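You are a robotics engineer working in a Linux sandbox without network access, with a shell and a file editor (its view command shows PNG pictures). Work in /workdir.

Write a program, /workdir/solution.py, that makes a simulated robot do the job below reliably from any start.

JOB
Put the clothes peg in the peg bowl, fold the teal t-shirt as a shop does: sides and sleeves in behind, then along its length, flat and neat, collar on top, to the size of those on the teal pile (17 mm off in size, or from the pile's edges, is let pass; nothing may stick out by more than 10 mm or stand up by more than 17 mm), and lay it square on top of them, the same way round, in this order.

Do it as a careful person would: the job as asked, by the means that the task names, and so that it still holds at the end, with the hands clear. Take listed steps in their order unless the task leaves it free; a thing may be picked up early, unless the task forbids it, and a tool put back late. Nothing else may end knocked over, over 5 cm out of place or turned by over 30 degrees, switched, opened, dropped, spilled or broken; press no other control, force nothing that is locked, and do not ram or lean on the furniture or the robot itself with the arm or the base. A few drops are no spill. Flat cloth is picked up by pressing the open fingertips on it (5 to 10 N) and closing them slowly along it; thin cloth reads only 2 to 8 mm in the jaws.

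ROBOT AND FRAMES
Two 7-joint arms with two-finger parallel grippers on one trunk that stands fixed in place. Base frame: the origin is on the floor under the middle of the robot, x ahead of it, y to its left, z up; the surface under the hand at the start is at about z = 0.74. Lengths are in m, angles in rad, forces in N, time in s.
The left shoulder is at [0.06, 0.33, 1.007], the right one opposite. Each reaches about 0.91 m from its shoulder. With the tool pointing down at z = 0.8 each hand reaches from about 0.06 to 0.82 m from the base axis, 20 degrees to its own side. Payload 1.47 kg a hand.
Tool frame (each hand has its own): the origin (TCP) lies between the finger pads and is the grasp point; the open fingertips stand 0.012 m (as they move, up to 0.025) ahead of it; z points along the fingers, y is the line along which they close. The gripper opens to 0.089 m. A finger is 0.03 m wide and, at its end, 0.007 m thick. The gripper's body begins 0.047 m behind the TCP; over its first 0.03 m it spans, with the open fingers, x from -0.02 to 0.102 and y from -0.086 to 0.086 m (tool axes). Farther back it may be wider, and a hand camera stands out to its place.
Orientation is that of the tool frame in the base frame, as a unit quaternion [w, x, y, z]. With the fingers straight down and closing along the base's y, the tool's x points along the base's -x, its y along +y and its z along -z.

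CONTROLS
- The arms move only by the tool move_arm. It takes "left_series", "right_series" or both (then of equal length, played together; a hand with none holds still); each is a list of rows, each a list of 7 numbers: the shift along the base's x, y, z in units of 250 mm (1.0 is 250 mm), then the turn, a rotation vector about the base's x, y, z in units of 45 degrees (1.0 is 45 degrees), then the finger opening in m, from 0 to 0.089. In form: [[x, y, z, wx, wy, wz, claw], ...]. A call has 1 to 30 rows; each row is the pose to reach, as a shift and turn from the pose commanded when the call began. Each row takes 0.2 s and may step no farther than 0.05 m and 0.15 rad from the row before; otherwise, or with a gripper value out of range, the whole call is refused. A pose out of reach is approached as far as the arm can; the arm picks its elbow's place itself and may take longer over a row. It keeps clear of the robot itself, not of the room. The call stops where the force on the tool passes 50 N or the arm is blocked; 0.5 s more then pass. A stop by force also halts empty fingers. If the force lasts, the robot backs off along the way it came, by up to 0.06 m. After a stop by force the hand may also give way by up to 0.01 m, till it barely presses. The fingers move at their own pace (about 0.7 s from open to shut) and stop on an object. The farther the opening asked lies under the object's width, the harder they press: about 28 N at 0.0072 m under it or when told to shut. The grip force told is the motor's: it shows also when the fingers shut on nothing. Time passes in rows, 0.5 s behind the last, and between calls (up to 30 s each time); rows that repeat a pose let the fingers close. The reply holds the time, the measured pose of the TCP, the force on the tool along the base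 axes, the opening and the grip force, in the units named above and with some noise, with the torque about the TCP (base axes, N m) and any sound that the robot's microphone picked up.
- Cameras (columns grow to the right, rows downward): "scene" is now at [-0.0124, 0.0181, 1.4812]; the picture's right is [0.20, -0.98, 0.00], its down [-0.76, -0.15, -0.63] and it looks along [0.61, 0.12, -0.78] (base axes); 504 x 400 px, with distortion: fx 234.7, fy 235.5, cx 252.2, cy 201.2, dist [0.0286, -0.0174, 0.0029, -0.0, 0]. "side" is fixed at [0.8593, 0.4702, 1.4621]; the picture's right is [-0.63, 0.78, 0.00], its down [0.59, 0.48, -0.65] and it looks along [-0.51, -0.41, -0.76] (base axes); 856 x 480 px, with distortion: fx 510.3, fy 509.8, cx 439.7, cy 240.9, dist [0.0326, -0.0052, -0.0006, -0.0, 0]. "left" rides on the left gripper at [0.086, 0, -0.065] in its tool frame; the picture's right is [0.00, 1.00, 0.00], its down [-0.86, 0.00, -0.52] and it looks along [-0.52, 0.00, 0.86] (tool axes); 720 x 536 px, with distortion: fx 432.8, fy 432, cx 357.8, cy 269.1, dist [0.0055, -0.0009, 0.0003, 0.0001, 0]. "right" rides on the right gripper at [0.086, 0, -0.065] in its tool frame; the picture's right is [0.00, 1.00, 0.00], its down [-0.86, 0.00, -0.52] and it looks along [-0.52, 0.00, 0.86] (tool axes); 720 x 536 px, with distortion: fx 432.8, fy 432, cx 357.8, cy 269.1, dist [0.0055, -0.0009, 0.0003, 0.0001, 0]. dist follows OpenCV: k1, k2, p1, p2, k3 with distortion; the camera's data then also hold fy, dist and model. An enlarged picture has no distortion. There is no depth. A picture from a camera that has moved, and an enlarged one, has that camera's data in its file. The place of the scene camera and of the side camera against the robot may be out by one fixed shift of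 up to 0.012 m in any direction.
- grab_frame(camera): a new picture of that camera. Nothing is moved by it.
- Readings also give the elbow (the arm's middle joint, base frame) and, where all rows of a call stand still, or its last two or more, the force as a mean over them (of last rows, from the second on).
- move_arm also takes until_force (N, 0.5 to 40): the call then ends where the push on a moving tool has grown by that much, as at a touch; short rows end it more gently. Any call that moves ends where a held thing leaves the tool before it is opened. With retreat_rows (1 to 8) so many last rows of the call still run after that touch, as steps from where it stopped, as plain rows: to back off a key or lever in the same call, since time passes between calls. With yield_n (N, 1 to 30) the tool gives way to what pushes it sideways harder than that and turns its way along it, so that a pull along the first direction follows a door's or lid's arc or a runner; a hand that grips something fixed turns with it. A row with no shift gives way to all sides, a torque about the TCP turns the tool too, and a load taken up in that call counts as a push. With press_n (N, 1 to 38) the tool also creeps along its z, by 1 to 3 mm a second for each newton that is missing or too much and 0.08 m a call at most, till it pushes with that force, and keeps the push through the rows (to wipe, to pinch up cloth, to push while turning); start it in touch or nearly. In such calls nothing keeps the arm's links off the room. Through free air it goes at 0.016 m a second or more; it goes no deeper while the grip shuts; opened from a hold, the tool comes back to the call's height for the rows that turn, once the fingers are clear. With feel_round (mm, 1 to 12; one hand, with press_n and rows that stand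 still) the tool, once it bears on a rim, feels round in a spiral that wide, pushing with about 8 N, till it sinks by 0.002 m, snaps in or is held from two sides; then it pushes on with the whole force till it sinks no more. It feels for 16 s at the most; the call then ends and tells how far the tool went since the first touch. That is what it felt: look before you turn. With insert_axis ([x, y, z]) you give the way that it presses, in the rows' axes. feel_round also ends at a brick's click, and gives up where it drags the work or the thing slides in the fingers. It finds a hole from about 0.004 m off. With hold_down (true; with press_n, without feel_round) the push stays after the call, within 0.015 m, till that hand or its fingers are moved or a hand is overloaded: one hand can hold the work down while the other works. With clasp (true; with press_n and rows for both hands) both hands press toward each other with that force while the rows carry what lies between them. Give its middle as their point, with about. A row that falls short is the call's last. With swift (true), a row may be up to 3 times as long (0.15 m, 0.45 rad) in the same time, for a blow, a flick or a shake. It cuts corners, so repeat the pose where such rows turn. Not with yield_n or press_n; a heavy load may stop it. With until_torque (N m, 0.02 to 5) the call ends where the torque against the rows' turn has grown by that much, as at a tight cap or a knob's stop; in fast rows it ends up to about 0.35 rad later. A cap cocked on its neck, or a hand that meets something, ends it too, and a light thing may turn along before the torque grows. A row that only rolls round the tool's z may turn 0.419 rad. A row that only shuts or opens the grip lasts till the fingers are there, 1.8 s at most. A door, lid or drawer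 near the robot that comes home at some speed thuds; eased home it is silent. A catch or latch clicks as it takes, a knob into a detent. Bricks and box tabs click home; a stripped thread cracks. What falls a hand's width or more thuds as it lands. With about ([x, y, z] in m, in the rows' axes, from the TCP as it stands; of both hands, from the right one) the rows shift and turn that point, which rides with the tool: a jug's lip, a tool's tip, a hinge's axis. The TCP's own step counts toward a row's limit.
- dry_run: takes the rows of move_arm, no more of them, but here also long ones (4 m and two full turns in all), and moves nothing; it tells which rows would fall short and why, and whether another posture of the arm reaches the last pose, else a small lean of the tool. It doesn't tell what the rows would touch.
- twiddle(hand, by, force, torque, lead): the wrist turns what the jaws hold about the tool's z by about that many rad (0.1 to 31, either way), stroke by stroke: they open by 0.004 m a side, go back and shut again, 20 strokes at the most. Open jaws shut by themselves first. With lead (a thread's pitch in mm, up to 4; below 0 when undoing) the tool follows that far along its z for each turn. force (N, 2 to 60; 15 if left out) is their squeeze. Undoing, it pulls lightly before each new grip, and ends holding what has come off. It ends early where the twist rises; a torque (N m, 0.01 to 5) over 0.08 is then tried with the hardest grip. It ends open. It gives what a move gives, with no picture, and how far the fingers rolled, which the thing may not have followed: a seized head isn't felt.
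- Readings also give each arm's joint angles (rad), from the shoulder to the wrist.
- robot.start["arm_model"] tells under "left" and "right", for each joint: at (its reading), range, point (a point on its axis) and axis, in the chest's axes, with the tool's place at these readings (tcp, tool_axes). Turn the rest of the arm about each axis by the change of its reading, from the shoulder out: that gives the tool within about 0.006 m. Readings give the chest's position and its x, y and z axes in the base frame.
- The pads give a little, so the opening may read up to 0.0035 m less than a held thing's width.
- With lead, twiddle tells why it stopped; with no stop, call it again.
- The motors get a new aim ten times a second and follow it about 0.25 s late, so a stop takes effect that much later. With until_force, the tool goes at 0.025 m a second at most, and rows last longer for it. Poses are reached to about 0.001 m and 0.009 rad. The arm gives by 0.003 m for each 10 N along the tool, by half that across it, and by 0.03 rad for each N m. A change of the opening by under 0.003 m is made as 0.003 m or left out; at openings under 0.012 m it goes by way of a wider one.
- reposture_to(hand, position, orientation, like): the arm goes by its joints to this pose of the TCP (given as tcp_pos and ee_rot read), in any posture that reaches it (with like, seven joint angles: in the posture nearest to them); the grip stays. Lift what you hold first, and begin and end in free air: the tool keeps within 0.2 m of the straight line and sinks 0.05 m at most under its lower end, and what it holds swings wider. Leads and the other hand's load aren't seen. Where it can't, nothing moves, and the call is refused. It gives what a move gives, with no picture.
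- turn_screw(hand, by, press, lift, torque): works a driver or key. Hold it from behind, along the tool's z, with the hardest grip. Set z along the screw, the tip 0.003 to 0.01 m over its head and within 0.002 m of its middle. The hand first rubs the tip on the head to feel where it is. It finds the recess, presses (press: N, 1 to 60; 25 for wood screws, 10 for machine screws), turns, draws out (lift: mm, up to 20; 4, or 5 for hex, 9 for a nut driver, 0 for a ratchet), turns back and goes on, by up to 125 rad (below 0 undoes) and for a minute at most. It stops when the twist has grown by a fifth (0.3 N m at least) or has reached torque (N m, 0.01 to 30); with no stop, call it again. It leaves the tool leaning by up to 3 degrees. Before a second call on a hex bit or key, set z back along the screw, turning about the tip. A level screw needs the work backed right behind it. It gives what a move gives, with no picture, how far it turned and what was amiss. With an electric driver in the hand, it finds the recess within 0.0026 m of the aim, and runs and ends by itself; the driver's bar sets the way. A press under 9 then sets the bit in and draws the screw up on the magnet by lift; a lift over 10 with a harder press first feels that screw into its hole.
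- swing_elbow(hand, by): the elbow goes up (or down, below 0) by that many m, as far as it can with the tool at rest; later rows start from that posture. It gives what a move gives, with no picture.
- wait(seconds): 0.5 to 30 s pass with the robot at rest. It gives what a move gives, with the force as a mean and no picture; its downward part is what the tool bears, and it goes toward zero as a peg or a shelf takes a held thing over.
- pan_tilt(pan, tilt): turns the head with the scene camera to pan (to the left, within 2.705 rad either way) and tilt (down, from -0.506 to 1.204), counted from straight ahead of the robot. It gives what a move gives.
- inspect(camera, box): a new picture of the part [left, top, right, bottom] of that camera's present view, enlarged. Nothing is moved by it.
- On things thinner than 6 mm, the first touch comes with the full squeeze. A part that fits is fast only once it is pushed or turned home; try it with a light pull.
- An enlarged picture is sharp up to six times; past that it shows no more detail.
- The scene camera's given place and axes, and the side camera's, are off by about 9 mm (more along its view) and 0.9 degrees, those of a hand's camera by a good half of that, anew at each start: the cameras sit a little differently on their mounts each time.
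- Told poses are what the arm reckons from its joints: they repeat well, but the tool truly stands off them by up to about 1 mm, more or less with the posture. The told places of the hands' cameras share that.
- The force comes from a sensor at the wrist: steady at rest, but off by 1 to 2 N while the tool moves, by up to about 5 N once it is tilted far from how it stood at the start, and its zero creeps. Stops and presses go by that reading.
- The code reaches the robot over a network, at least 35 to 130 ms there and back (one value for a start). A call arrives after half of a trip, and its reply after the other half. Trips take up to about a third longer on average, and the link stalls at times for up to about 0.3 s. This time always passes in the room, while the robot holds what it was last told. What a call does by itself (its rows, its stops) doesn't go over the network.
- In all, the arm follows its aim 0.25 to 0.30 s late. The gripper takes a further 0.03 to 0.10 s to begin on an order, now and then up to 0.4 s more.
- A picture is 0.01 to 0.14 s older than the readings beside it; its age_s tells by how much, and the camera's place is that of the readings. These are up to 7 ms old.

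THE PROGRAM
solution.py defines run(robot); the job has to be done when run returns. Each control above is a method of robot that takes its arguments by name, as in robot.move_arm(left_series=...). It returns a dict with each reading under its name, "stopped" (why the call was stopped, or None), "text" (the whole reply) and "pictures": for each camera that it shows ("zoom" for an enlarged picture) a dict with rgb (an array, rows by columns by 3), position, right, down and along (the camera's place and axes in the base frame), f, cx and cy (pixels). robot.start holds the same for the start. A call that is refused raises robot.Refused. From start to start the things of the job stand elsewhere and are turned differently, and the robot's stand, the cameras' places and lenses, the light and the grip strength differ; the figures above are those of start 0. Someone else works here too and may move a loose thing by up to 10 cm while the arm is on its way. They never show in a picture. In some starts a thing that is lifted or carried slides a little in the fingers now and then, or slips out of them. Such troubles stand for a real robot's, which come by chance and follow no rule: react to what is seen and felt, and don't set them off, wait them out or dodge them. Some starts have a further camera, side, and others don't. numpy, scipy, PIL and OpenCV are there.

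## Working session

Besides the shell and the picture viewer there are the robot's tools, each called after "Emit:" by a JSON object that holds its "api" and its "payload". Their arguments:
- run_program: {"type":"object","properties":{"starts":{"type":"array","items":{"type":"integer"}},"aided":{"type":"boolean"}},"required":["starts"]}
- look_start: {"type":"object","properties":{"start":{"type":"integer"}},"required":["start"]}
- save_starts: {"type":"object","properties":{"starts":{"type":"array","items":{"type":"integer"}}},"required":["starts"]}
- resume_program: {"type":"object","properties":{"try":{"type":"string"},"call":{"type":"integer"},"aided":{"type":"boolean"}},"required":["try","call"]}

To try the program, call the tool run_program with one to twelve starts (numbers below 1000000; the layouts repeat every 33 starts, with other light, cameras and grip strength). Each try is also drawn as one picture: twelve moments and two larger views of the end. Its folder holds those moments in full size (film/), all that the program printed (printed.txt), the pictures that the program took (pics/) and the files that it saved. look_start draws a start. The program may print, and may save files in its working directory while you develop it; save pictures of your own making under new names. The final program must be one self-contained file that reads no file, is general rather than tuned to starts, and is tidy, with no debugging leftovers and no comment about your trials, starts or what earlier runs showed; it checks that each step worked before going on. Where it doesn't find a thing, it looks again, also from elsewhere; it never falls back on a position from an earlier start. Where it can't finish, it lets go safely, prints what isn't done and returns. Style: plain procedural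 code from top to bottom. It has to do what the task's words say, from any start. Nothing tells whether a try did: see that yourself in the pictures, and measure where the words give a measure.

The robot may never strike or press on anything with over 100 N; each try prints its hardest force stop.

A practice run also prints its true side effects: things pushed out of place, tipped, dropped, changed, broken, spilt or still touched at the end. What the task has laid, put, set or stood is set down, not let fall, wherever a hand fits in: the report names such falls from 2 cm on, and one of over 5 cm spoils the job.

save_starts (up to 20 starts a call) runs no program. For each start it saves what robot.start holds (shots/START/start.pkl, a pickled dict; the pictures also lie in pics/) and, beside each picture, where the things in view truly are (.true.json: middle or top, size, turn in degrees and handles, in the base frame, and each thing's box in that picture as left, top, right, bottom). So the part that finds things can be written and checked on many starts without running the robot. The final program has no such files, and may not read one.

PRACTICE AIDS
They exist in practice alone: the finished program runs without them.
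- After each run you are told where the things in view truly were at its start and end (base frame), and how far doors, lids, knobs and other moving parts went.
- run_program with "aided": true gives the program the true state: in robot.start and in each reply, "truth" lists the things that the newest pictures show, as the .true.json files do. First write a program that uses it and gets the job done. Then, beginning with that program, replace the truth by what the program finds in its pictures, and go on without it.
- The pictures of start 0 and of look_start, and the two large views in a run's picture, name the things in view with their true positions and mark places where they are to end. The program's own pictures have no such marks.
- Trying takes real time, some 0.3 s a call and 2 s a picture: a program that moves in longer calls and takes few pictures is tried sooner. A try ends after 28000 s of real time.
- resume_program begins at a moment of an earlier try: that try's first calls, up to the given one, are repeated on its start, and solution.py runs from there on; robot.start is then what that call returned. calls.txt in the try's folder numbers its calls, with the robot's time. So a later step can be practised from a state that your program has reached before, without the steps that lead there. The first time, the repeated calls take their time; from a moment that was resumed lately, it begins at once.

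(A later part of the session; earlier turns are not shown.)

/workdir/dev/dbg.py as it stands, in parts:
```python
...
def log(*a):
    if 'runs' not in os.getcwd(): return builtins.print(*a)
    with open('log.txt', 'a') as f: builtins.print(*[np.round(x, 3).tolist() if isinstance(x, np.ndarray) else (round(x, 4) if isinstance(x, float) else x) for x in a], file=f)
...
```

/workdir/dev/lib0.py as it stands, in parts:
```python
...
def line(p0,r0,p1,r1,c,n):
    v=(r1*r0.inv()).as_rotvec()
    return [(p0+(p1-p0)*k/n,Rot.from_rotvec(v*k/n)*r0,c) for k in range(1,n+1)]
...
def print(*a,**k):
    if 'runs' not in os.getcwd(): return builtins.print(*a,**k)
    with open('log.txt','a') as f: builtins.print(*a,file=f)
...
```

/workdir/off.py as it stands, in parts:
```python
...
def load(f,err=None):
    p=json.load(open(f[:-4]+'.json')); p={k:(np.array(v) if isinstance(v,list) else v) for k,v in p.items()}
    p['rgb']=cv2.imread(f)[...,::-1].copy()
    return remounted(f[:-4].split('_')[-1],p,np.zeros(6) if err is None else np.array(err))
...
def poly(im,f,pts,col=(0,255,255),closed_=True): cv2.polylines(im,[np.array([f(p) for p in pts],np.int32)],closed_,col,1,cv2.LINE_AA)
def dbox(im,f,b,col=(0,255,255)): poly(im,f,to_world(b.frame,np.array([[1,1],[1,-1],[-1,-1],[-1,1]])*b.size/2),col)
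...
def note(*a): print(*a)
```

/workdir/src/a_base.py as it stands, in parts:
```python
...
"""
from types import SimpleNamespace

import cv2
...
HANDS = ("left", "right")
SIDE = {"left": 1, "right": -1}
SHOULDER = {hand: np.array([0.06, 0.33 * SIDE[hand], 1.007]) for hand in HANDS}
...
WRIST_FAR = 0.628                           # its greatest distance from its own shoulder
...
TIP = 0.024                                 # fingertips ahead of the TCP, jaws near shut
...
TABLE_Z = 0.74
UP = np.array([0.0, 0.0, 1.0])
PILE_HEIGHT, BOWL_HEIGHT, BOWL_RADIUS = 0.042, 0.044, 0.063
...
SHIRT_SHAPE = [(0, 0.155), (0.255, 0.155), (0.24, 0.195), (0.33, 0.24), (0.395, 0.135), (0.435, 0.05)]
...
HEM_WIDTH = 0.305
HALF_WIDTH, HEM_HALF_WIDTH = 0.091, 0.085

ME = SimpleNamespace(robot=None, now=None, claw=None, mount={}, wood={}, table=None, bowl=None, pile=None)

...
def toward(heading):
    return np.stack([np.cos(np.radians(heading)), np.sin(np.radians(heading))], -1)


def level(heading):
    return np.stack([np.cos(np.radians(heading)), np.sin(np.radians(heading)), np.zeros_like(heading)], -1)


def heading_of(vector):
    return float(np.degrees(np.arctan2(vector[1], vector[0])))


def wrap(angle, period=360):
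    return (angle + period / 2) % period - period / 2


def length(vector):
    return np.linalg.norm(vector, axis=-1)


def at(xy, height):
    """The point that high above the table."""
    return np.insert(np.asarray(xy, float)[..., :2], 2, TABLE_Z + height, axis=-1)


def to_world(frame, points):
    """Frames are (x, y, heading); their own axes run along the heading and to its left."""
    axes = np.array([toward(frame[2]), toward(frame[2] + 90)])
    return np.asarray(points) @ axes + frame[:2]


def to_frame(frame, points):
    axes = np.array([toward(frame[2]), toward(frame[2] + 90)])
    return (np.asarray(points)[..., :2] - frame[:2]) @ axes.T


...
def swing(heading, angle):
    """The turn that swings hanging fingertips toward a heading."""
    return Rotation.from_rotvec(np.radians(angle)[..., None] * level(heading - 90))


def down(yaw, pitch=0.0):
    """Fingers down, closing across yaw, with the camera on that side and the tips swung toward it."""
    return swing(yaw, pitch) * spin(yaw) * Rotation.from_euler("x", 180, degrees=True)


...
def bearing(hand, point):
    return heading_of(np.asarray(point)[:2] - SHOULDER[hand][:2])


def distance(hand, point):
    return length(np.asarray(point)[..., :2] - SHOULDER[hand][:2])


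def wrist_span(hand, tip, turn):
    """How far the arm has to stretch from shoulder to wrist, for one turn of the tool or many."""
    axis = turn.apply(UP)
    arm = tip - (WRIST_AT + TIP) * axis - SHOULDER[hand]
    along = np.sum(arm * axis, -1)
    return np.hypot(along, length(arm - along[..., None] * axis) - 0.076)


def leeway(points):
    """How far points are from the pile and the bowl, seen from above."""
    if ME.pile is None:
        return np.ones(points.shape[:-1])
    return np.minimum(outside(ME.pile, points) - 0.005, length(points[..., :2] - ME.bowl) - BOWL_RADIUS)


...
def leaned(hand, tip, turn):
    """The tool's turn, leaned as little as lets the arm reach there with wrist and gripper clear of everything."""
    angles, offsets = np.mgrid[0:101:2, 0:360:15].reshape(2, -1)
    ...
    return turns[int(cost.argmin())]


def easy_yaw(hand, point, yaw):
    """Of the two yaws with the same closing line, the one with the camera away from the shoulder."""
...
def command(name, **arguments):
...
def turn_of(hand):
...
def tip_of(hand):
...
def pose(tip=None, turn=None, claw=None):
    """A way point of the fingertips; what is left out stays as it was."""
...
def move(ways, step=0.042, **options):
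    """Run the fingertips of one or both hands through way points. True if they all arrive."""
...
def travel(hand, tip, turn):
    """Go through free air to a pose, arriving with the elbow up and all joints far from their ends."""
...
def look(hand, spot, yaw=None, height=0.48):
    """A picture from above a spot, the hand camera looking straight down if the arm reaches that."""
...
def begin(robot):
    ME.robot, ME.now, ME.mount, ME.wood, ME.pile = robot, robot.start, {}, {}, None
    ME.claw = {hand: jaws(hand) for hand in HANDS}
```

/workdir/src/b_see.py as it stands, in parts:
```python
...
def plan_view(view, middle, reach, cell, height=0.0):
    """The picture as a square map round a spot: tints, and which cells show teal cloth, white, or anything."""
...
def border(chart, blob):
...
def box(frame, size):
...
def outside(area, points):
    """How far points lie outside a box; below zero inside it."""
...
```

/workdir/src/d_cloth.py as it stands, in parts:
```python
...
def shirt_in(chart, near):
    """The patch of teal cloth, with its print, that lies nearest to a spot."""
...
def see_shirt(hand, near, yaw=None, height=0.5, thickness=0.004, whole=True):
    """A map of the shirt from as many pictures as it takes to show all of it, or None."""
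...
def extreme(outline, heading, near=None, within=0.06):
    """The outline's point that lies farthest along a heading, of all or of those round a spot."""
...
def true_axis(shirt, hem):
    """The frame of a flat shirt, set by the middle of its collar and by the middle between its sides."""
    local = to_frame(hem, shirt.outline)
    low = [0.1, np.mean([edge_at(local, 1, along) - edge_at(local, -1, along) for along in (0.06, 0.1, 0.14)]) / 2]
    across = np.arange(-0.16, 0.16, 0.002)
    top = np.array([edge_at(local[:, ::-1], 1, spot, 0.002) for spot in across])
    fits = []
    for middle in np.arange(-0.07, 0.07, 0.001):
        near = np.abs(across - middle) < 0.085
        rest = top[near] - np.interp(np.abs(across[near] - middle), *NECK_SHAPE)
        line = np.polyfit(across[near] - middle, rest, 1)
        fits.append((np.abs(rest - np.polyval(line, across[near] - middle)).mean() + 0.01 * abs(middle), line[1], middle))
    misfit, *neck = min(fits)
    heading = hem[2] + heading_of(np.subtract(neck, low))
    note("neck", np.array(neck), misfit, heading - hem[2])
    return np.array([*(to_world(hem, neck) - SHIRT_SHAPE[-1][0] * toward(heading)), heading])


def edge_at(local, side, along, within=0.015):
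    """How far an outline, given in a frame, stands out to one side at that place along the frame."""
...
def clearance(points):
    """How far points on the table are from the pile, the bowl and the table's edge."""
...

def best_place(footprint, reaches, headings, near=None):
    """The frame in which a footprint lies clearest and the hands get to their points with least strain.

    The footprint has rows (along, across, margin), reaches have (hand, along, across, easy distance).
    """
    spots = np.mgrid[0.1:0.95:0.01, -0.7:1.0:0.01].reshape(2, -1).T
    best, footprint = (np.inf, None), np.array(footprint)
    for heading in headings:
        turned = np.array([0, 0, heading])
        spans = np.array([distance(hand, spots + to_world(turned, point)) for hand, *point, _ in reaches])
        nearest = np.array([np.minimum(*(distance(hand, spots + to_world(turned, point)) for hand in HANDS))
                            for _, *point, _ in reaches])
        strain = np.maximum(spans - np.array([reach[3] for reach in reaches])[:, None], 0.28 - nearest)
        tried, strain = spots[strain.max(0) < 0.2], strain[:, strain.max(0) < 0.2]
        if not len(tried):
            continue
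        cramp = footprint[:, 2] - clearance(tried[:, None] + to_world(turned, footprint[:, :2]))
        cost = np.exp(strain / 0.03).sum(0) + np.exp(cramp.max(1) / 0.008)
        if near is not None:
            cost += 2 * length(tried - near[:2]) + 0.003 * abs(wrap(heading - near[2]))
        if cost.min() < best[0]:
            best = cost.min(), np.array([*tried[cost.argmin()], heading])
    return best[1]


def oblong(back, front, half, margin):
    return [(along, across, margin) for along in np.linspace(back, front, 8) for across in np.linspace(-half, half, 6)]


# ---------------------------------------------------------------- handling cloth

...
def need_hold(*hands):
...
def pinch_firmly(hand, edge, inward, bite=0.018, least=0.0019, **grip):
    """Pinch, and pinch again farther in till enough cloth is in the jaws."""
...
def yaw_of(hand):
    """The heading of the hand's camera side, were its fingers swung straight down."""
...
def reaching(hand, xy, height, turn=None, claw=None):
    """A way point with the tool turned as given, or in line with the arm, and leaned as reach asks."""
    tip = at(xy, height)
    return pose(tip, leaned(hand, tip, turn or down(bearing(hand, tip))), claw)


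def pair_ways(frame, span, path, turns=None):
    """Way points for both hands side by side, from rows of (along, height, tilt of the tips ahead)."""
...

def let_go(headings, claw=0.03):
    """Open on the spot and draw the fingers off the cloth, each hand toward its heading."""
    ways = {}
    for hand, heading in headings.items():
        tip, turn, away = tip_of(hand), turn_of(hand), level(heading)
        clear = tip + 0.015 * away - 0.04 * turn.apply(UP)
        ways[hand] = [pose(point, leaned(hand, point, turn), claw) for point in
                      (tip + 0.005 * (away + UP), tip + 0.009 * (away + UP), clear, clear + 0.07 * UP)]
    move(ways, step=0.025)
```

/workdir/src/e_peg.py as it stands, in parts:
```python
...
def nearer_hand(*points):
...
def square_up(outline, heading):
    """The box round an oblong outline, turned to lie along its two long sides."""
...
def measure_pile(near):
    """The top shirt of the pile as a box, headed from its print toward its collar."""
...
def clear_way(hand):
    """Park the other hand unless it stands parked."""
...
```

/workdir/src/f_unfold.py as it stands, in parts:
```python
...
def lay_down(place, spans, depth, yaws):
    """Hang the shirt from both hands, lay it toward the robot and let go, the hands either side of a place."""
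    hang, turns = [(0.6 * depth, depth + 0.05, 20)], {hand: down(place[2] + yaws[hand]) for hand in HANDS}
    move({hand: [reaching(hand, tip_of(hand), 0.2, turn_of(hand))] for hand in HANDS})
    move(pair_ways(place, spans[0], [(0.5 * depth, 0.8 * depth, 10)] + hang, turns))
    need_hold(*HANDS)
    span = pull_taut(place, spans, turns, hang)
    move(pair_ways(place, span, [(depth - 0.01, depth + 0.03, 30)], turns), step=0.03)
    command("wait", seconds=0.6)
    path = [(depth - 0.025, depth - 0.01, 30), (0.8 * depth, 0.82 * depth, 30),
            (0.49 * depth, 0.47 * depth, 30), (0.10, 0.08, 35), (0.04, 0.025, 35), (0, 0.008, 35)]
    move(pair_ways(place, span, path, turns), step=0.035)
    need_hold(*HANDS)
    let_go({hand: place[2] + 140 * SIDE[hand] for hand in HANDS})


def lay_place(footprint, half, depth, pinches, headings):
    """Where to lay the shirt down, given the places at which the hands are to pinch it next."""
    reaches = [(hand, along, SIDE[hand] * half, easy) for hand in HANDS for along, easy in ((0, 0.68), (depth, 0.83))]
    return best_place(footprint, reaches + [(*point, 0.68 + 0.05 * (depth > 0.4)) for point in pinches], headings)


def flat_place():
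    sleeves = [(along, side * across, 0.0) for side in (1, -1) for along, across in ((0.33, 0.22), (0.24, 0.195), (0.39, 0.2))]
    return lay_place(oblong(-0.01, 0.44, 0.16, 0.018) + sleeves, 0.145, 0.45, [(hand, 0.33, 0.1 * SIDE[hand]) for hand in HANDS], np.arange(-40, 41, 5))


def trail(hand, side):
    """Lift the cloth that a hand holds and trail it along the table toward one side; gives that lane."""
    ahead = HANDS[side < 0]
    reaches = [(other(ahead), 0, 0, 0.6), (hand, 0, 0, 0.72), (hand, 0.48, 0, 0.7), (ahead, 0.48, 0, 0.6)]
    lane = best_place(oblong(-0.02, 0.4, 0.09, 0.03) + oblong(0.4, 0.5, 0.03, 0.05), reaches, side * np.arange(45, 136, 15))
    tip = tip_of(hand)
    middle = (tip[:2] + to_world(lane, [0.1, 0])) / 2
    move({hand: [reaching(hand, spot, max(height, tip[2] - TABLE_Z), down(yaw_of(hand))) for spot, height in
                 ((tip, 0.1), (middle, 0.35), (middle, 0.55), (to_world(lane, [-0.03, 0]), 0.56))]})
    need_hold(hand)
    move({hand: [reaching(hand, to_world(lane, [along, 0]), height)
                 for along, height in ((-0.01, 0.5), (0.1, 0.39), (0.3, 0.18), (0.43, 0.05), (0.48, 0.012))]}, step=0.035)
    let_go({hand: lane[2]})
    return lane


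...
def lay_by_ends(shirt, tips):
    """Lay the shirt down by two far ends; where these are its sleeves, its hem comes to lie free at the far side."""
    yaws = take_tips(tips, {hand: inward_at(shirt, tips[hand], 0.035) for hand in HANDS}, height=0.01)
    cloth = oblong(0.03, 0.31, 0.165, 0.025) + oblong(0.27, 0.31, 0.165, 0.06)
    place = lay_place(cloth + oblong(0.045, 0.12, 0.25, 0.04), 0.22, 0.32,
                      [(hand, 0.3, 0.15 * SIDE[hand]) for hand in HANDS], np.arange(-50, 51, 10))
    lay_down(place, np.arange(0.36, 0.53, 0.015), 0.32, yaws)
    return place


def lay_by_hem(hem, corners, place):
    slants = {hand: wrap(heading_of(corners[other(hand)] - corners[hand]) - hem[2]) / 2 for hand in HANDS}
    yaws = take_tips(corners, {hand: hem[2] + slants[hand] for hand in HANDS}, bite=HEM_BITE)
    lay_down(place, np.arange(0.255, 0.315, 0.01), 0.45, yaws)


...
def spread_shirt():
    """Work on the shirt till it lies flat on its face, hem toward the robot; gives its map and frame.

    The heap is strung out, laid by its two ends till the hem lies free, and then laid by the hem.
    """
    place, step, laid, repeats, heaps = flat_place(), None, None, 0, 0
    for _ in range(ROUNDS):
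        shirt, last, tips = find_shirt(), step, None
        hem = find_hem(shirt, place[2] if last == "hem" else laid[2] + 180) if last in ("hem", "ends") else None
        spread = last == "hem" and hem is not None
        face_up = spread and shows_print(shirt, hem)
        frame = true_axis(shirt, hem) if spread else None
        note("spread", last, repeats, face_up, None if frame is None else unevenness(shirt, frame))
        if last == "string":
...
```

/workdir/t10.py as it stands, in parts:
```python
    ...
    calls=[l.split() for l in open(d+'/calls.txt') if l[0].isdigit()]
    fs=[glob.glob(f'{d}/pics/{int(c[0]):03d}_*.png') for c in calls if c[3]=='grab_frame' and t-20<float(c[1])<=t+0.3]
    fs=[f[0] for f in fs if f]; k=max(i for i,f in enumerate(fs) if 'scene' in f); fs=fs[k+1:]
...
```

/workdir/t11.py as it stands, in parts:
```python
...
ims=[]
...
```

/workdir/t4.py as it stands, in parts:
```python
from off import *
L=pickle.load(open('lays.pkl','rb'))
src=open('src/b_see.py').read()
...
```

```bash
cd /workdir; python3 - <<'E'
s=open('t10.py').read()
a=s.index("    fs=[glob"); b=s.index("    vs=[")
s=s[:a]+'''    ps=sorted(glob.glob(d+'/pics/*.png'))[:]; ps=[p for p in ps if '/000_' not in p]; ts=[float(c[1]) for c in calls if c[3]=='grab_frame']
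    if len(ps)!=len(ts): print(d,len(ps),len(ts))
    fs=[p for p,u in zip(ps,ts) if u<=t+0.3]; k=max(i for i,f in enumerate(fs) if 'scene' in f); fs=fs[k+1:]
'''+s[b:]
open('t10.py','w').write(s)
E
python3 t10.py && python3 t11.py
```

```text
runs/054_start11 55 53
runs/054_start14 52 50
runs/054_start24 50 48
runs/054_start26 53 51
runs/054_start37 50 48
runs/054_start43 50 48
runs/054_start50 55 53
runs/054_start62 51 49
runs/054_start63 50 48
runs/054_start94 54 52
runs/054_start98 54 52
24
054_start11 neck [428.  -0.] sides [0, 0, 0] turn 1.2
054_start14 neck [426.   1.] sides [0, -1, -2] turn 2.8
054_start24 neck [430.  -6.] sides [7, 0, -4] turn 6.7
054_start26 neck [427.  -3.] sides [1, 0, -1] turn 1.0
054_start37 neck [433.   4.] sides [1, 0, -2] turn -0.9
054_start43 neck [429.  -7.] sides [-2, -1, -4] turn 4.6
054_start46 neck [429.  -3.] sides [1, -1, -3] turn 0.5
054_start50 neck [430.  -5.] sides [2, 0, -1] turn 2.6
054_start62 neck [431.   4.] sides [2, 0, -2] turn 1.3
054_start63 neck [430.   7.] sides [1, 0, -1] turn 5.5
054_start94 neck [425.  -4.] sides [2, -1, -5] turn 1.1
054_start98 neck [426.   4.] sides [2, -1, -2] turn 0.2
055_start14 neck [420.  87.] sides [-14, 0, 14] turn -10.8
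055_start24 neck [428.   0.] sides [-1, 0, -3] turn 6.4
055_start26 neck [428.  -2.] sides [1, 0, -1] turn 0.2
055_start28 neck [429.  -1.] sides [4, 1, -2] turn 0.4
055_start37 neck [434.   7.] sides [-2, 0, -1] turn 0.6
055_start46 neck [429.  12.] sides [-1, 0, 0] turn -0.8
055_start62 neck [431.   0.] sides [2, 0, -3] turn 0.4
055_start63 neck [429.   1.] sides [2, 0, -3] turn -0.6
055_start76 neck [428.   1.] sides [1, -1, -2] turn 2.5
055_start83 neck [423.   2.] sides [1, -1, -2] turn 3.1
055_start84 neck [430.  -0.] sides [1, -1, -2] turn 0.7
055_start93 neck [429.   4.] sides [1, 0, -2] turn -0.3
```

View /workdir/v/a.png

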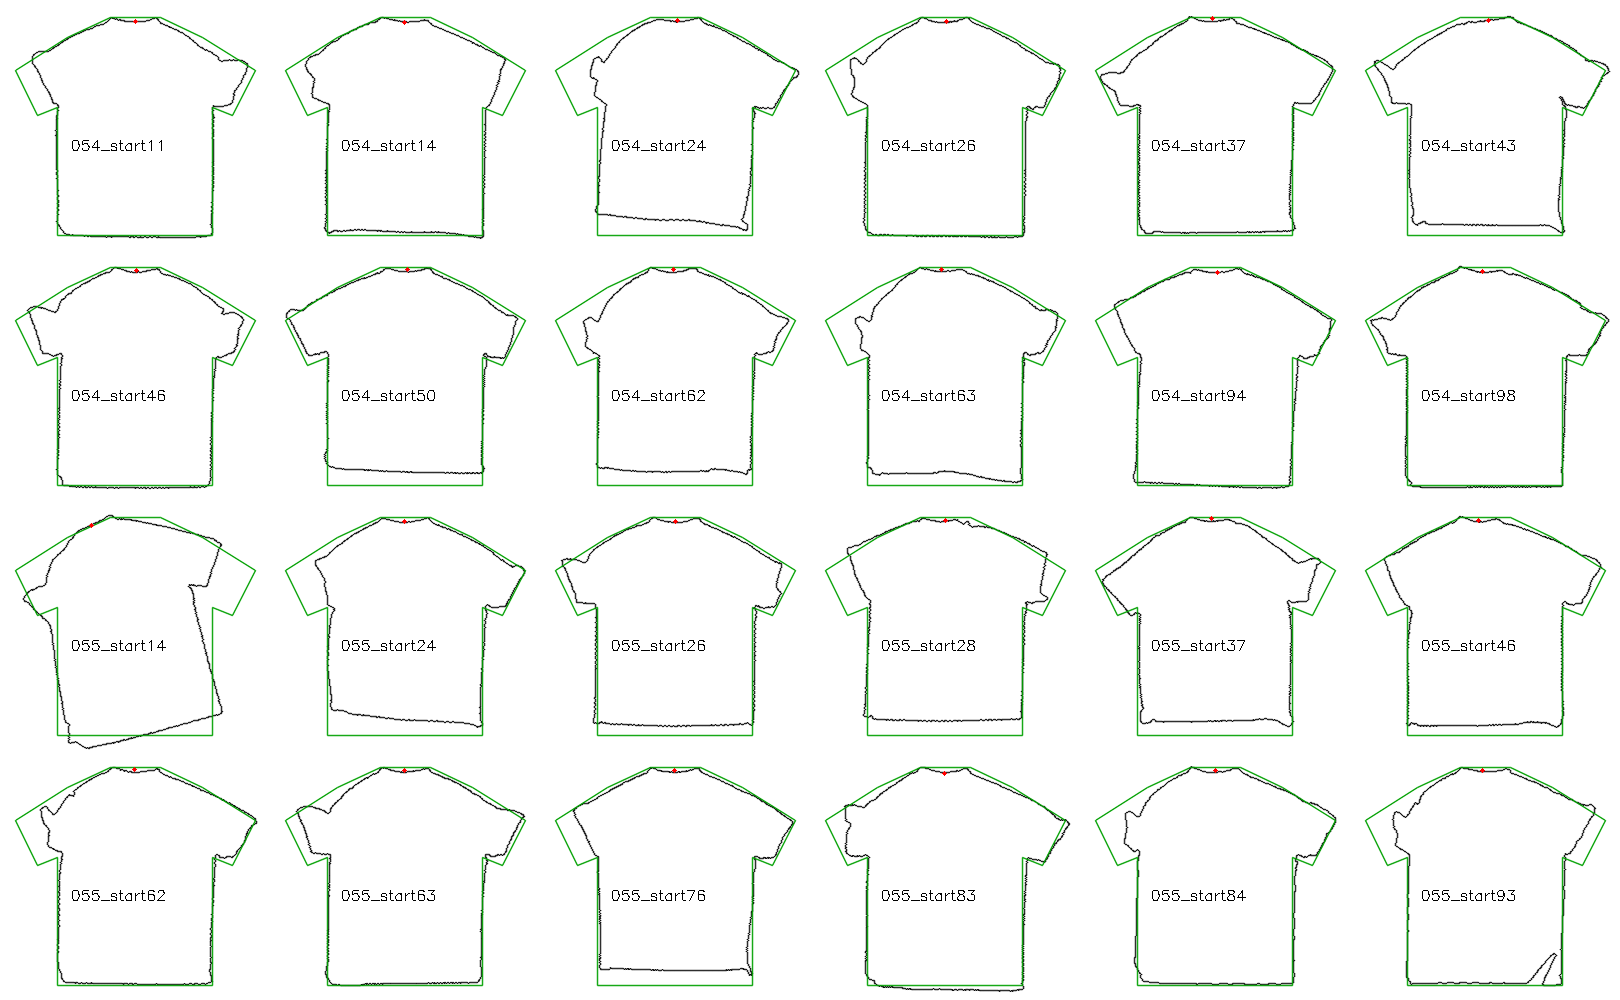

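```bash
cd /workdir; rm -rf src_X src_Y; cp -r src src_055; python3 - <<'E'
import re
def sub(f,a,b):
    s=open(f).read(); assert s.count(a)==1,(f,a,s.count(a)); open(f,'w').write(s.replace(a,b))
f='src/a_base.py'
sub(f,"HALF_WIDTH, HEM_HALF_WIDTH = 0.091, 0.085\n","HALF_WIDTH, HEM_HALF_WIDTH, TOP_LENGTH = 0.085, 0.080, 0.203  # of the folds on the table; they ease out on the pile\n")
sub(f,"from types import SimpleNamespace\n","from itertools import product\nfrom types import SimpleNamespace\n")
sub(f,"table=None, bowl=None, pile=None)","table=None, bowl=None, pile=None, stood=[])")
sub(f,"ME.robot, ME.now, ME.mount, ME.wood, ME.pile = robot, robot.start, {}, {}, None","ME.robot, ME.now, ME.mount, ME.wood, ME.pile, ME.stood = robot, robot.start, {}, {}, None, []")
f='src/d_cloth.py'
sub(f,"""        fits.append((np.abs(rest - np.polyval(line, across[near] - middle)).mean() + 0.01 * abs(middle), line[1], middle))
""","""        misfit = np.abs(rest - np.polyval(line, across[near] - middle)).mean()
        fits.append((misfit + 0.01 * abs(middle) + 0.012 * abs(line[0]), line[1], middle))
""")
a=open(f).read(); i=a.index("def best_place"); j=a.index("def oblong")
a=a[:i]+'''def best_place(footprint, reaches, headings, near=None):
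    """The cost and the frame in which a footprint lies clearest and the hands get to their points with least strain.

    The footprint has rows (along, across, margin), reaches have (hand, along, across, easy distance).
    If it is to be slid there from a frame near by, the way has to be clear too.
    """
    spots = np.mgrid[0.1:0.95:0.01, -0.7:1.0:0.01].reshape(2, -1).T
    best, footprint = (np.inf, near), np.array(footprint)
    for heading in headings:
        turned = np.array([0, 0, heading])
        spans = np.array([distance(hand, spots + to_world(turned, point)) for hand, *point, _ in reaches])
        nearest = np.array([np.minimum(*(distance(hand, spots + to_world(turned, point)) for hand in HANDS))
                            for _, *point, _ in reaches])
        strain = np.maximum(spans - np.array([reach[3] for reach in reaches])[:, None], 0.28 - nearest)
        tried, strain = spots[strain.max(0) < 0.25], strain[:, strain.max(0) < 0.25]
        if not len(tried):
            continue
        points = tried[:, None] + to_world(turned, footprint[:, :2])
        cost = np.exp(strain / 0.03).sum(0) + np.exp((footprint[:, 2] - clearance(points)).max(1) / 0.008)
        if near is not None:
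            cost += 2 * length(tried - near[:2]) + 0.003 * abs(wrap(heading - near[2]))
            for part in (0.25, 0.5, 0.75):
                on_way = points + part * (near[:2] - tried[:, None])
                cost += np.exp((footprint[:, 2] - 0.03 - leeway(on_way)).max(1) / 0.006)
        if cost.min() < best[0]:
            best = cost.min(), np.array([*tried[cost.argmin()], heading])
    return best


'''+a[j:]
open(f,'w').write(a)
sub(f,'''    tip = at(xy, height)
    return pose(tip, leaned(hand, tip, turn or down(bearing(hand, tip))), claw)
''','''    tip = at(xy, height)
    turn = leaned(hand, tip, down(bearing(hand, tip)) if turn is None else turn)
    short = max(wrist_span(hand, tip, turn) - WRIST_FAR - 0.012, 0)
    return pose(tip - short * level(bearing(hand, tip)), turn, claw)
''')
sub(f,'''def let_go(''','''def carry_pair(frame, span, path, turns, step=0.03):
    """Carry the cloth in both hands along a path, or straight to its end if the arms stop on the way."""
    if not move(pair_ways(frame, span, path, turns), step):
        need_hold(*HANDS)
        move(pair_ways(frame, span, path[-1:], turns), step)
    need_hold(*HANDS)


def let_go(''')
f='src/f_unfold.py'
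sub(f,'''    move(pair_ways(place, spans[0], [(0.5 * depth, 0.8 * depth, 10)] + hang, turns))
    need_hold(*HANDS)
''','''    carry_pair(place, spans[0], [(0.5 * depth, 0.8 * depth, 10)] + hang, turns, 0.042)
''')
sub(f,'''    move(pair_ways(place, span, path, turns), step=0.035)
    need_hold(*HANDS)
''','''    carry_pair(place, span, path, turns, 0.035)
''')
sub(f,'''    """Where to lay the shirt down, given''','''    """At what cost and where to lay the shirt down, given''')
sub(f,'''    sleeves = [(along, side * across, 0.0) for side in (1, -1) for along, across in ((0.33, 0.22), (0.24, 0.195), (0.39, 0.2))]
    return lay_place(oblong(-0.01, 0.44, 0.16, 0.018) + sleeves, 0.145, 0.45, [(hand, 0.33, 0.1 * SIDE[hand]) for hand in HANDS], np.arange(-40, 41, 5))
''','''    sleeves = [(along, side * across, 0) for side in (1, -1) for along, across in ((0.33, 0.235), (0.24, 0.2), (0.39, 0.2))]
    pinches = [(hand, 0.33, 0.1 * SIDE[hand]) for hand in HANDS]
    return lay_place(oblong(-0.01, 0.44, 0.16, 0.018) + sleeves, 0.145, 0.45, pinches, np.arange(-36, 37, step))
''')
sub(f,"def flat_place():","def flat_place(step=4):")
sub(f,"    lane = best_place(","    _, lane = best_place(")
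sub(f,"    place = lay_place(cloth + oblong(0.045, 0.12, 0.25, 0.04), 0.22, 0.32,\n                      [","    _, place = lay_place(cloth + oblong(0.045, 0.12, 0.25, 0.04), 0.22, 0.32,\n                         [")
sub(f,"flat_place(), None, None, 0, 0","flat_place()[1], None, None, 0, 0")
sub(f,"bite=HEM_BITE","bite=0.016")
E
cat > src/g_fold.py <<'E'


# ---------------------------------------------------------------- folding

def fold_over(frame, side, edge, goal):
    """Pinch an edge of the cloth, carry it over in an arc and set it down at a goal; both are given in the frame."""
    edge, goal = to_world(frame, [edge, goal])
    way = frame[2] - 90 * side
    spots = edge + np.arange(0, 0.061, 0.004)[:, None] * toward(way)
    spot = spots[np.minimum(clearance(spots), 0.018).argmax()]
    hand = nearer_hand(spot, goal)
    clear_way(hand)
    pinch_firmly(hand, spot, way, 0.02, 0.0014)
    start, turn = tip_of(hand)[:2], down(yaw_of(hand))
    goal = goal - toward(way) * np.clip((start - edge) @ toward(way) - 0.017, -0.01, 0.06)
    arc = [reaching(hand, start + (goal - start) * (part + (1 - np.cos(np.pi * part)) / 2) / 2,
                    0.45 * length(goal - start) * np.sin(np.pi * part) + 0.022 * part, swing(way, -35 * part) * turn)
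           for part in np.arange(1, 7) / 6]
    move({hand: arc}, step=0.03)
    let_go({hand: way}, 0.026)


def see_in_frame(frame):
    """The shirt's outline in a frame of its own, from the hand that gets over it best."""
    middle = to_world(frame, [0.22, 0])
    hand = nearer_hand(middle)
    clear_way(hand)
    shirt = see_shirt(hand, middle, None, 0.5, 0.008)
    if shirt is None:
        raise Slipped
    return to_frame(frame, shirt.outline)


def fold_side(frame, flat, side, widen):
    """Fold one side in by the corner of its hem, and then by its sleeve; gives the outline that is left."""
    hem = flat[side * flat[:, 1] > 0.11, 0].min()
    corner = np.array([hem + 0.014, side * edge_at(flat, side, hem + 0.03)])
    fold_over(frame, side, corner, [hem + 0.006, side * (2 * (HEM_HALF_WIDTH + widen[0]) + 0.022) - corner[1]])
    spread = np.clip((edge_at(flat, side, 0.31, 0.03) - 0.2) / 0.03, 0, 1)
    tip = extreme(flat[(flat[:, 0] > 0.28) & (flat[:, 0] < 0.33 - 0.015 * spread)], 90 * side)
    outline, neck = see_in_frame(frame), [0.43, 0.05 * side]
    sleeve = outline[(outline[:, 0] > 0.15) & (side * outline[:, 1] > 0.08)]
    moved = sleeve[np.argmin(np.abs(length(sleeve - neck) - length(tip - neck)) + 0.15 * length(sleeve - tip))]
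    slack = 0.013 + 0.014 * spread
    fold_over(frame, side, moved, [tip[0] + 0.008 * spread, side * (2 * (HALF_WIDTH + widen[1]) + slack) - tip[1]])
    outline = see_in_frame(frame)
    note("side", side, tip, widen, np.array([edge_at(outline, side, along) for along in (0.04, 0.1, 0.17, 0.24, 0.31, 0.38)]))
    return outline


def measure(expected, thickness=0.012):
    """The folded shirt on the table as a box, headed like the box that is expected."""
    hand = nearer_hand(expected.frame[:2])
    clear_way(hand)
    shirt = see_shirt(hand, expected.frame[:2], None, 0.28 + expected.size[0] / 2, thickness)
    if shirt is None:
        raise Slipped
    found = square_up(shirt.outline, expected.frame[2])
    found.fill = len(shirt.points) * shirt.cell ** 2 / found.size.prod()
    found.outline = shirt.outline
    note("box", found.frame, found.size, found.fill)
    return found


def slide(folded, goal):
    """Rest the open fingers on the middle of the folded shirt, and shift and turn it to a frame."""
    start = folded.frame
    hand = nearer_hand(start[:2], goal[:2])
    clear_way(hand)
    angle = 1.06 * (goal[2] - start[2])
    yaw = (easy_yaw(hand, goal, goal[2] + 90) if folded.size[0] > 0.3 else bearing(hand, goal)) - angle / 2
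    turn = leaned(hand, at(max(start, goal, key=lambda frame: distance(hand, frame)), 0.02), down(yaw))
    travel(hand, at(start, 0.13), turn)
    move({hand: [pose(at(start, 0.05), turn, 0.085)]})
    move({hand: [pose(at(start, -0.01))]}, step=0.01, until_force=2.5)
    tip = at(goal, tip_of(hand)[2] - TABLE_Z)
    move({hand: [pose(tip)] + [pose(tip, leaned(hand, tip, down(yaw + angle * part))) for part in (0.5, 1)]}, step=0.012)
    lift_off(hand)


def lift_off(hand):
    """Raise a hand that has pressed on something; the arm may stop once as the load goes."""
    goal = reaching(hand, tip_of(hand), tip_of(hand)[2] - TABLE_Z + 0.09, turn_of(hand))
    if not move({hand: [goal]}):
        move({hand: [goal]})


def bring_to(folded, goal, slides):
    """Slide the folded shirt to a frame on the table; gives its box there."""
    for _ in range(slides):
        if length(goal[:2] - folded.frame[:2]) < 0.025 and abs(goal[2] - folded.frame[2]) < 12:
            break
        slide(folded, goal)
        folded = measure(box(goal, folded.size), 0.012 if folded.size[0] > 0.3 else 0.018)
    return folded


def side_by_side(heading, across=None):
    """Turns for two hands that work close together: jaws closing along a heading, wrists leaning apart.

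    Their cameras face outward, but for a hand that reaches far across and so has to lean low.
    """
    return {hand: down(heading - 90 * SIDE[hand], 28) if hand == across else down(heading + 90 * SIDE[hand], -15)
            for hand in HANDS}


def pinch_both(folded, end, span, turns, **grip):
    """Pinch the folded shirt with both hands, either side of a frame that stands at one of its ends."""
    clear_way("right")
    local, outward = to_frame(end, folded.outline), np.sign(-to_frame(end, folded.frame)[0])
    for hand in HANDS[::-1]:
        across = SIDE[hand] * span / 2
        along = outward * (edge_at(local[:, ::-1] + [0, 0.1 * outward], outward, across, 0.005) - 0.1)
        pinch_firmly(hand, to_world(end, [along, across]), folded.frame[2], press=7, turn=turns[hand], **grip)


def fold_length(strip):
    """Carry the hem over to the collar with both hands; gives the packet's box, headed toward the collar."""
    half, span = strip.size[0] / 2, 0.084
    reaches = [(hand, along, SIDE[hand] * 0.05, easy) for hand in HANDS for along, easy in ((-half, 0.66), (half - 0.02, 0.8))]
    strip = bring_to(strip, best_place(oblong(-half, half, 0.09, 0.02), reaches, [strip.frame[2]], strip.frame)[1], 1)
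    local, half = to_frame(strip.frame, strip.outline), strip.size[0] / 2
    middles = [(edge_at(local, 1, along, 0.02) - edge_at(local, -1, along, 0.02)) / 2 for along in (0.05 - half, half - 0.07)]
    start, finish = to_world(strip.frame, [[-half, middles[0]], [half, middles[1]]])
    hem = np.array([*start, heading_of(finish - start)])
    end = 2 * (strip.size[0] - TOP_LENGTH) - 0.03
    far = max(HANDS, key=lambda hand: distance(hand, to_world(hem, [end, 0])))
    turns = side_by_side(hem[2], far if distance(far, to_world(hem, [end, 0.05 * SIDE[far]])) > 0.76 else None)
    pinch_both(strip, hem, span, turns, bite=0.028, least=0.0022, width=0.05, height=0.012)
    arc = [(0.02 + (end - 0.02) * (part + (1 - np.cos(np.pi * part)) / 2) / 2,
            0.275 * end * np.sin(np.pi * part) + 0.035 * part, -20 * part) for part in np.arange(1, 9) / 8]
    carry_pair(hem, span, arc, turns)
    let_go({hand: hem[2] for hand in HANDS}, 0.035)
    return measure(box([*to_world(hem, [0.75 * strip.size[0], 0]), hem[2]], [0.22, 0.18]), 0.018)


def fold_shirt(shirt, frame):
    """Fold the side with the less spread sleeve in first; the other side makes up for what its width is off."""
    flat = to_frame(frame, shirt.outline)
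    first = min((1, -1), key=lambda side: edge_at(flat, side, 0.31, 0.03))
    outline = fold_side(frame, flat, first, np.zeros(2))
    lacks = [HEM_HALF_WIDTH - edge_at(outline, first, 0.06), HALF_WIDTH - edge_at(outline, first, 0.33, 0.04)]
    fold_side(frame, outline, -first, np.clip(lacks, -0.012, 0.012))
    return fold_length(measure(box([*to_world(frame, [0.22, 0]), frame[2]], [0.44, 0.18])))


def turn_round(packet):
    """Slide the packet to where both hands reach it, and turn it till its collar points at the robot."""
    ring = [(*(0.15 * toward(heading)), 0.005) for heading in range(0, 360, 20)]
    reaches = [(hand, 0.1, SIDE[hand] * 0.06, 0.64) for hand in HANDS]
    _, place = best_place(ring, reaches, np.arange(-30, 31, 10), packet.frame)
    return bring_to(packet, place + [0, 0, 180 if packet.frame[2] > place[2] else -180], 3)
E
cat > src/h_pile.py <<'E'


# ---------------------------------------------------------------- shifting the pile

def push_spots(start, goal):
    """The side toward which the pile goes from one frame to another, and the fingers' way along its other side."""
    side = np.sign(to_frame(start, goal)[1])
    stops = ((start, 0.045), (start, 0.012), (goal, 0.005), (goal, 0.04))
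    return side, [np.array([*to_world(frame, [0, -side * (ME.pile.size[1] / 2 + gap)]), frame[2]]) for frame, gap in stops]


def can_push(start, goal, cloth):
    """Whether the pile gets there and back with a hand at its side, touching neither the bowl nor the cloth."""
    for part in (0.25, 0.5, 0.75, 1):
        area = box(start + part * (goal - start), ME.pile.size)
        corners = to_world(area.frame, np.array(list(product((-0.5, 0.5), repeat=2))) * area.size)
        if (outside(area, ME.bowl) < BOWL_RADIUS + 0.02 or outside(area, cloth).min() < 0.03
                or outside(ME.table, corners).max() > -0.015):
            return False
    there, back = (np.array(push_spots(*ends)[1])[:, :2] for ends in ((start, goal), (goal, start)))
    reached = all(any(0.3 < distance(hand, spots).min() and distance(hand, spots).max() < 0.755 for hand in HANDS)
                  for spots in (there, back))
    return (reached and length(np.vstack([there, back]) - ME.bowl).min() > BOWL_RADIUS + 0.06
            and length(cloth - there[0]).min() > 0.06)


def push_pile(goal):
    """Push the pile to a frame by the side of its lowest shirt, so that what lies on that one rides along."""
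    side, spots = push_spots(ME.pile.frame, goal)
    hand = nearer_hand(*(spot[:2] for spot in spots))
    clear_way(hand)
    way = [reaching(hand, spot, 0, swing(spot[2] + 90 * side, 15) * down(spot[2] - 90 * side), 0.08) for spot in spots]
    for tip, turn, _ in way:
        tip[2] += 0.004 - turn.apply([(x, y, 0.012 - TIP) for x in (-0.01, 0.01) for y in (-0.045, 0.045)])[:, 2].min()
    travel(hand, way[0][0] + 0.13 * UP, way[0][1])
    move({hand: way[:1]}, step=0.03)
    for stop in way[1:]:
        move({hand: [stop]}, step=0.015)
    lift_off(hand)
    ME.pile.frame = measure_pile(goal[:2]).frame
    note("pushed", goal, ME.pile.frame)


def shift_pile(cost, cloth, steers):
    """Push the pile sideways, on a straight or a bent way, if that lowers a cost by more than the trouble."""
    start = ME.pile.frame
    goals = [(frame, 0) for frame in ME.stood[-1:] + [start]]
    for side, veer, steer, span in product((1, -1), (-14, 0, 14), steers, np.arange(0.04, 0.5, 0.04)):
        turn = np.clip(steer * span, -25, 25)
        goals.append((start + [*(span * toward(start[2] + 90 * side + veer + turn / 2)), turn], 1 + 2 * span + abs(veer) / 100))
    costs = []
    for goal, trouble in goals:
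        ME.pile.frame = goal
        costs.append(cost() + trouble if goal is start or can_push(start, goal, cloth) else np.inf)
    ME.pile.frame, (goal, trouble) = start, goals[int(np.argmin(costs))]
    note("shift", start, goal, costs[len(ME.stood[-1:])], min(costs))
    if goal is not start:
        ME.stood = ME.stood + [start] if trouble else ME.stood[:-1]
        push_pile(goal)


def room_cost():
    return 1.3 * np.log(flat_place(18)[0])


def reach_cost():
    """How hard it is to hold the packet over the pile's far edge with both hands."""
    spans = [distance(hand, to_world(ME.pile.frame, [0.12, 0.062 * SIDE[hand]])) for hand in HANDS]
    return np.exp((max(spans) - 0.87) / 0.03) + 0.5 * len(ME.stood) * 0


def put_pile_back():
    while ME.stood:
        push_pile(ME.stood.pop())


# ---------------------------------------------------------------- onto the pile

def lay_on_pile(packet):
    """Lift the packet by its fold with both hands and lay it over, face up, on the pile."""
    span = 0.124
    fold = np.array([*to_world(packet.frame, [-packet.size[0] / 2, 0]), wrap(packet.frame[2] + 180)])
    pinch_both(packet, fold, span, side_by_side(fold[2]), bite=0.03, least=0.0028, width=0.055, height=0.03)
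    carry_pair(fold, span, [(-0.03, 0.06, 0), (-0.1, 0.18, 0), (-0.16, 0.31, 0)], side_by_side(fold[2]))
    near = np.array([*to_world(ME.pile.frame, [-ME.pile.size[0] / 2, 0]), ME.pile.frame[2]])
    turns = side_by_side(near[2])
    carry_pair(near, span, [(0.228, PILE_HEIGHT + 0.27, 0)], turns)
    command("wait", seconds=0.6)
    path = [(0.228, 0.224, 0), (0.19, 0.19, 10), (0.123, 0.14, 20), (0.065, 0.081, 30), (0.03, 0.035, 35), (0.015, 0.018, 35)]
    carry_pair(near, span, [(along, PILE_HEIGHT + height, tilt) for along, height, tilt in path], turns, 0.025)
    let_go({hand: near[2] + 180 for hand in HANDS}, 0.035)


def pat():
    """Press the shirt on the pile flat with the fingertips, spot by spot."""
    hand = nearer_hand(ME.pile.frame[:2])
    clear_way(hand)
    turn = down(easy_yaw(hand, ME.pile.frame, ME.pile.frame[2]))
    travel(hand, *reaching(hand, ME.pile.frame, PILE_HEIGHT + 0.1, turn)[:2])
    for across, along in product((-0.054, 0.054, 0), (0.05, 0.01, -0.03, -0.07)):
        spot = to_world(ME.pile.frame, [along, across])
        high, near, low = (reaching(hand, spot, PILE_HEIGHT + height, turn, 0.03) for height in (0.052, 0.03, 0.005))
        move({hand: [high, near]})
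        move({hand: [low]}, step=0.01, until_force=10)
        move({hand: [high]})


def pile_edges():
    """Frames in the middle of the pile's left, right, near and far edge, headed outward, and half their lengths."""
    edges = []
    for heading in (90, -90, 180, 0):
        middle = to_world(ME.pile.frame, toward(heading) * ME.pile.size / 2)
        edges.append((np.array([*middle, ME.pile.frame[2] + heading]), ME.pile.size[int(heading % 180 == 0)] / 2))
    return edges


def overhangs():
    """For each edge of the pile, seen from right above it: rows of (how far cloth stands out, place along the edge)."""
    hand, found = nearer_hand(ME.pile.frame[:2]), []
    clear_way(hand)
    for edge, half in pile_edges():
        chart = plan_view(look(hand, to_world(edge, [-0.02, 0]), None, 0.38), ME.pile.frame[:2], 0.22, 0.001, PILE_HEIGHT + 0.01)
        cloth = shirt_in(chart, ME.pile.frame[:2])
        local = to_frame(edge, border(chart, cloth))[:, ::-1]
        places = np.arange(0.02 - half, half, 0.005)
        found.append(np.array([(edge_at(local + [0, 0.05], 1, place, 0.004) - 0.05, place) for place in places]))
    note("over", *(np.array([part[:, 0].max() for part in np.array_split(rows, 5)]) for rows in found))
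    return found


def tuck_in(edge, rows):
    """Nudge the cloth back with the shut fingers wherever it stands out over an edge of the pile."""
    hand = nearer_hand(ME.pile.frame[:2])
    turn = down(easy_yaw(hand, edge, edge[2] + 90))
    travel(hand, *reaching(hand, edge, PILE_HEIGHT + 0.1, turn)[:2])
    while len(rows) and rows[:, 0].max() > 0.005:
        out, place = rows[rows[:, 0].argmax()]
        rows = rows[np.abs(rows[:, 1] - place) > 0.027]
        start = max(out, 0.01) + 0.02
        low = 0.008 if length(to_world(edge, [start, place]) - ME.bowl) < BOWL_RADIUS + 0.025 else -0.01
        way = [(start, 0.06), (start, low), (0.015, low + 0.002), (0.009, 0.006), (-0.002, 0.007), (0.012, 0.009), (0.015, 0.06)]
        move({hand: [reaching(hand, to_world(edge, [along, place]), PILE_HEIGHT + height, turn, 0.0) for along, height in way]},
             step=0.02)
E
cat > laymap.py <<'E'
from off import *
import off,time
L=pickle.load(open('lays.pkl','rb')); ims=[]
off.note=lambda *a:None
def push_pile(g): ME.pile.frame=g
off.push_pile=push_pile
for s in range(33):
    l=L[s]
    ME.table=l['table']; ME.pile=box(l['pile'],[0.22,0.18]); ME.bowl=l['bowl']; ME.stood=[]
    k=170; im=np.full((190,290,3),255,np.uint8); f=lambda p:(int((1.0-p[1])*k),int((1.12-p[0])*k))
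    dbox(im,f,ME.table,(150,190,220)); dbox(im,f,ME.pile,(200,200,200)); cv2.circle(im,f(ME.bowl),int(0.063*k),(0,60,200),1)
    for h in HANDS: cv2.circle(im,f(SHOULDER[h]),3,(0,0,0),-1)
    heap=l['heap']+toward(np.arange(0,360,15))*[0.1,0.14]; poly(im,f,heap,(220,220,170))
    t=time.time(); c0=flat_place()[0]
    if c0>float(sys.argv[1]): shift_pile(room_cost,heap,[0])
    c1,p=flat_place(); dbox(im,f,ME.pile,(160,120,0)); S=np.array(SHIRT_SHAPE+[(a,-b) for a,b in SHIRT_SHAPE[::-1]]); poly(im,f,to_world(p,S),(0,150,0))
    ring = [(*(0.15 * toward(heading)), 0.005) for heading in range(0, 360, 20)]; pk=np.array([*to_world(p,[0.33,0]),p[2]])
    c2,place=best_place(ring,[(hand, 0.1, SIDE[hand] * 0.06, 0.64) for hand in HANDS],np.arange(-30,31,10),pk); P=to_world(place,np.array(oblong(-.11,.11,.09,0))[:,:2]); dbox(im,f,box(place,[.22,.18]),(0,220,0))
    d=lambda:max(round(float(distance(h,to_world(ME.pile.frame,[0.12,SIDE[h]*0.062]))),2) for h in HANDS)
    d0=d(); n=len(ME.stood); old=ME.pile.frame; shift_pile(reach_cost,P,[-130,0,130])
    if ME.pile.frame is not old: dbox(im,f,ME.pile,(200,0,200))
    cv2.putText(im,f"{s} c{c0:.0f}>{c1:.0f} r{d0}>{d()} n{n}{len(ME.stood)} p{c2:.0f}",(3,14),0,0.45,(0,0,0),1); ims.append(im); print(s,round(time.time()-t),end='; ',flush=True)
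ims+=[ims[0]*0]*(-len(ims)%6)
cv2.imwrite('v/a.png',np.vstack([np.hstack(ims[i:i+6]) for i in range(0,len(ims),6)]))
E
python3 t11.py | grep -E "start(14|28|46|43)"; timeout 560 python3 laymap.py 40
```

```text
054_start14 neck [426.  -2.] sides [1, -1, -3] turn 3.4
054_start43 neck [429.  -6.] sides [-2, -1, -4] turn 4.5
054_start46 neck [429.  -3.] sides [1, -1, -3] turn 0.5
055_start14 neck [428.  32.] sides [-3, 1, 2] turn -0.7
055_start28 neck [429. -15.] sides [8, 1, -4] turn 3.1
055_start46 neck [429.  -2.] sides [3, 0, -3] turn 1.8
0 3; 1 3; 2 3; 3 3; 4 2; 5 3; 6 3; 7 9; 8 2; 9 2; 10 3; 11 3; 12 3; 13 3; 14 3; 15 3; 16 3; 17 3; 18 3; 19 3; 20 3; 21 3; 22 3; 23 3; 24 3; 25 3; 26 3; 27 3; 28 3; 29 3; 30 3; 31 3; 32 3; 
```

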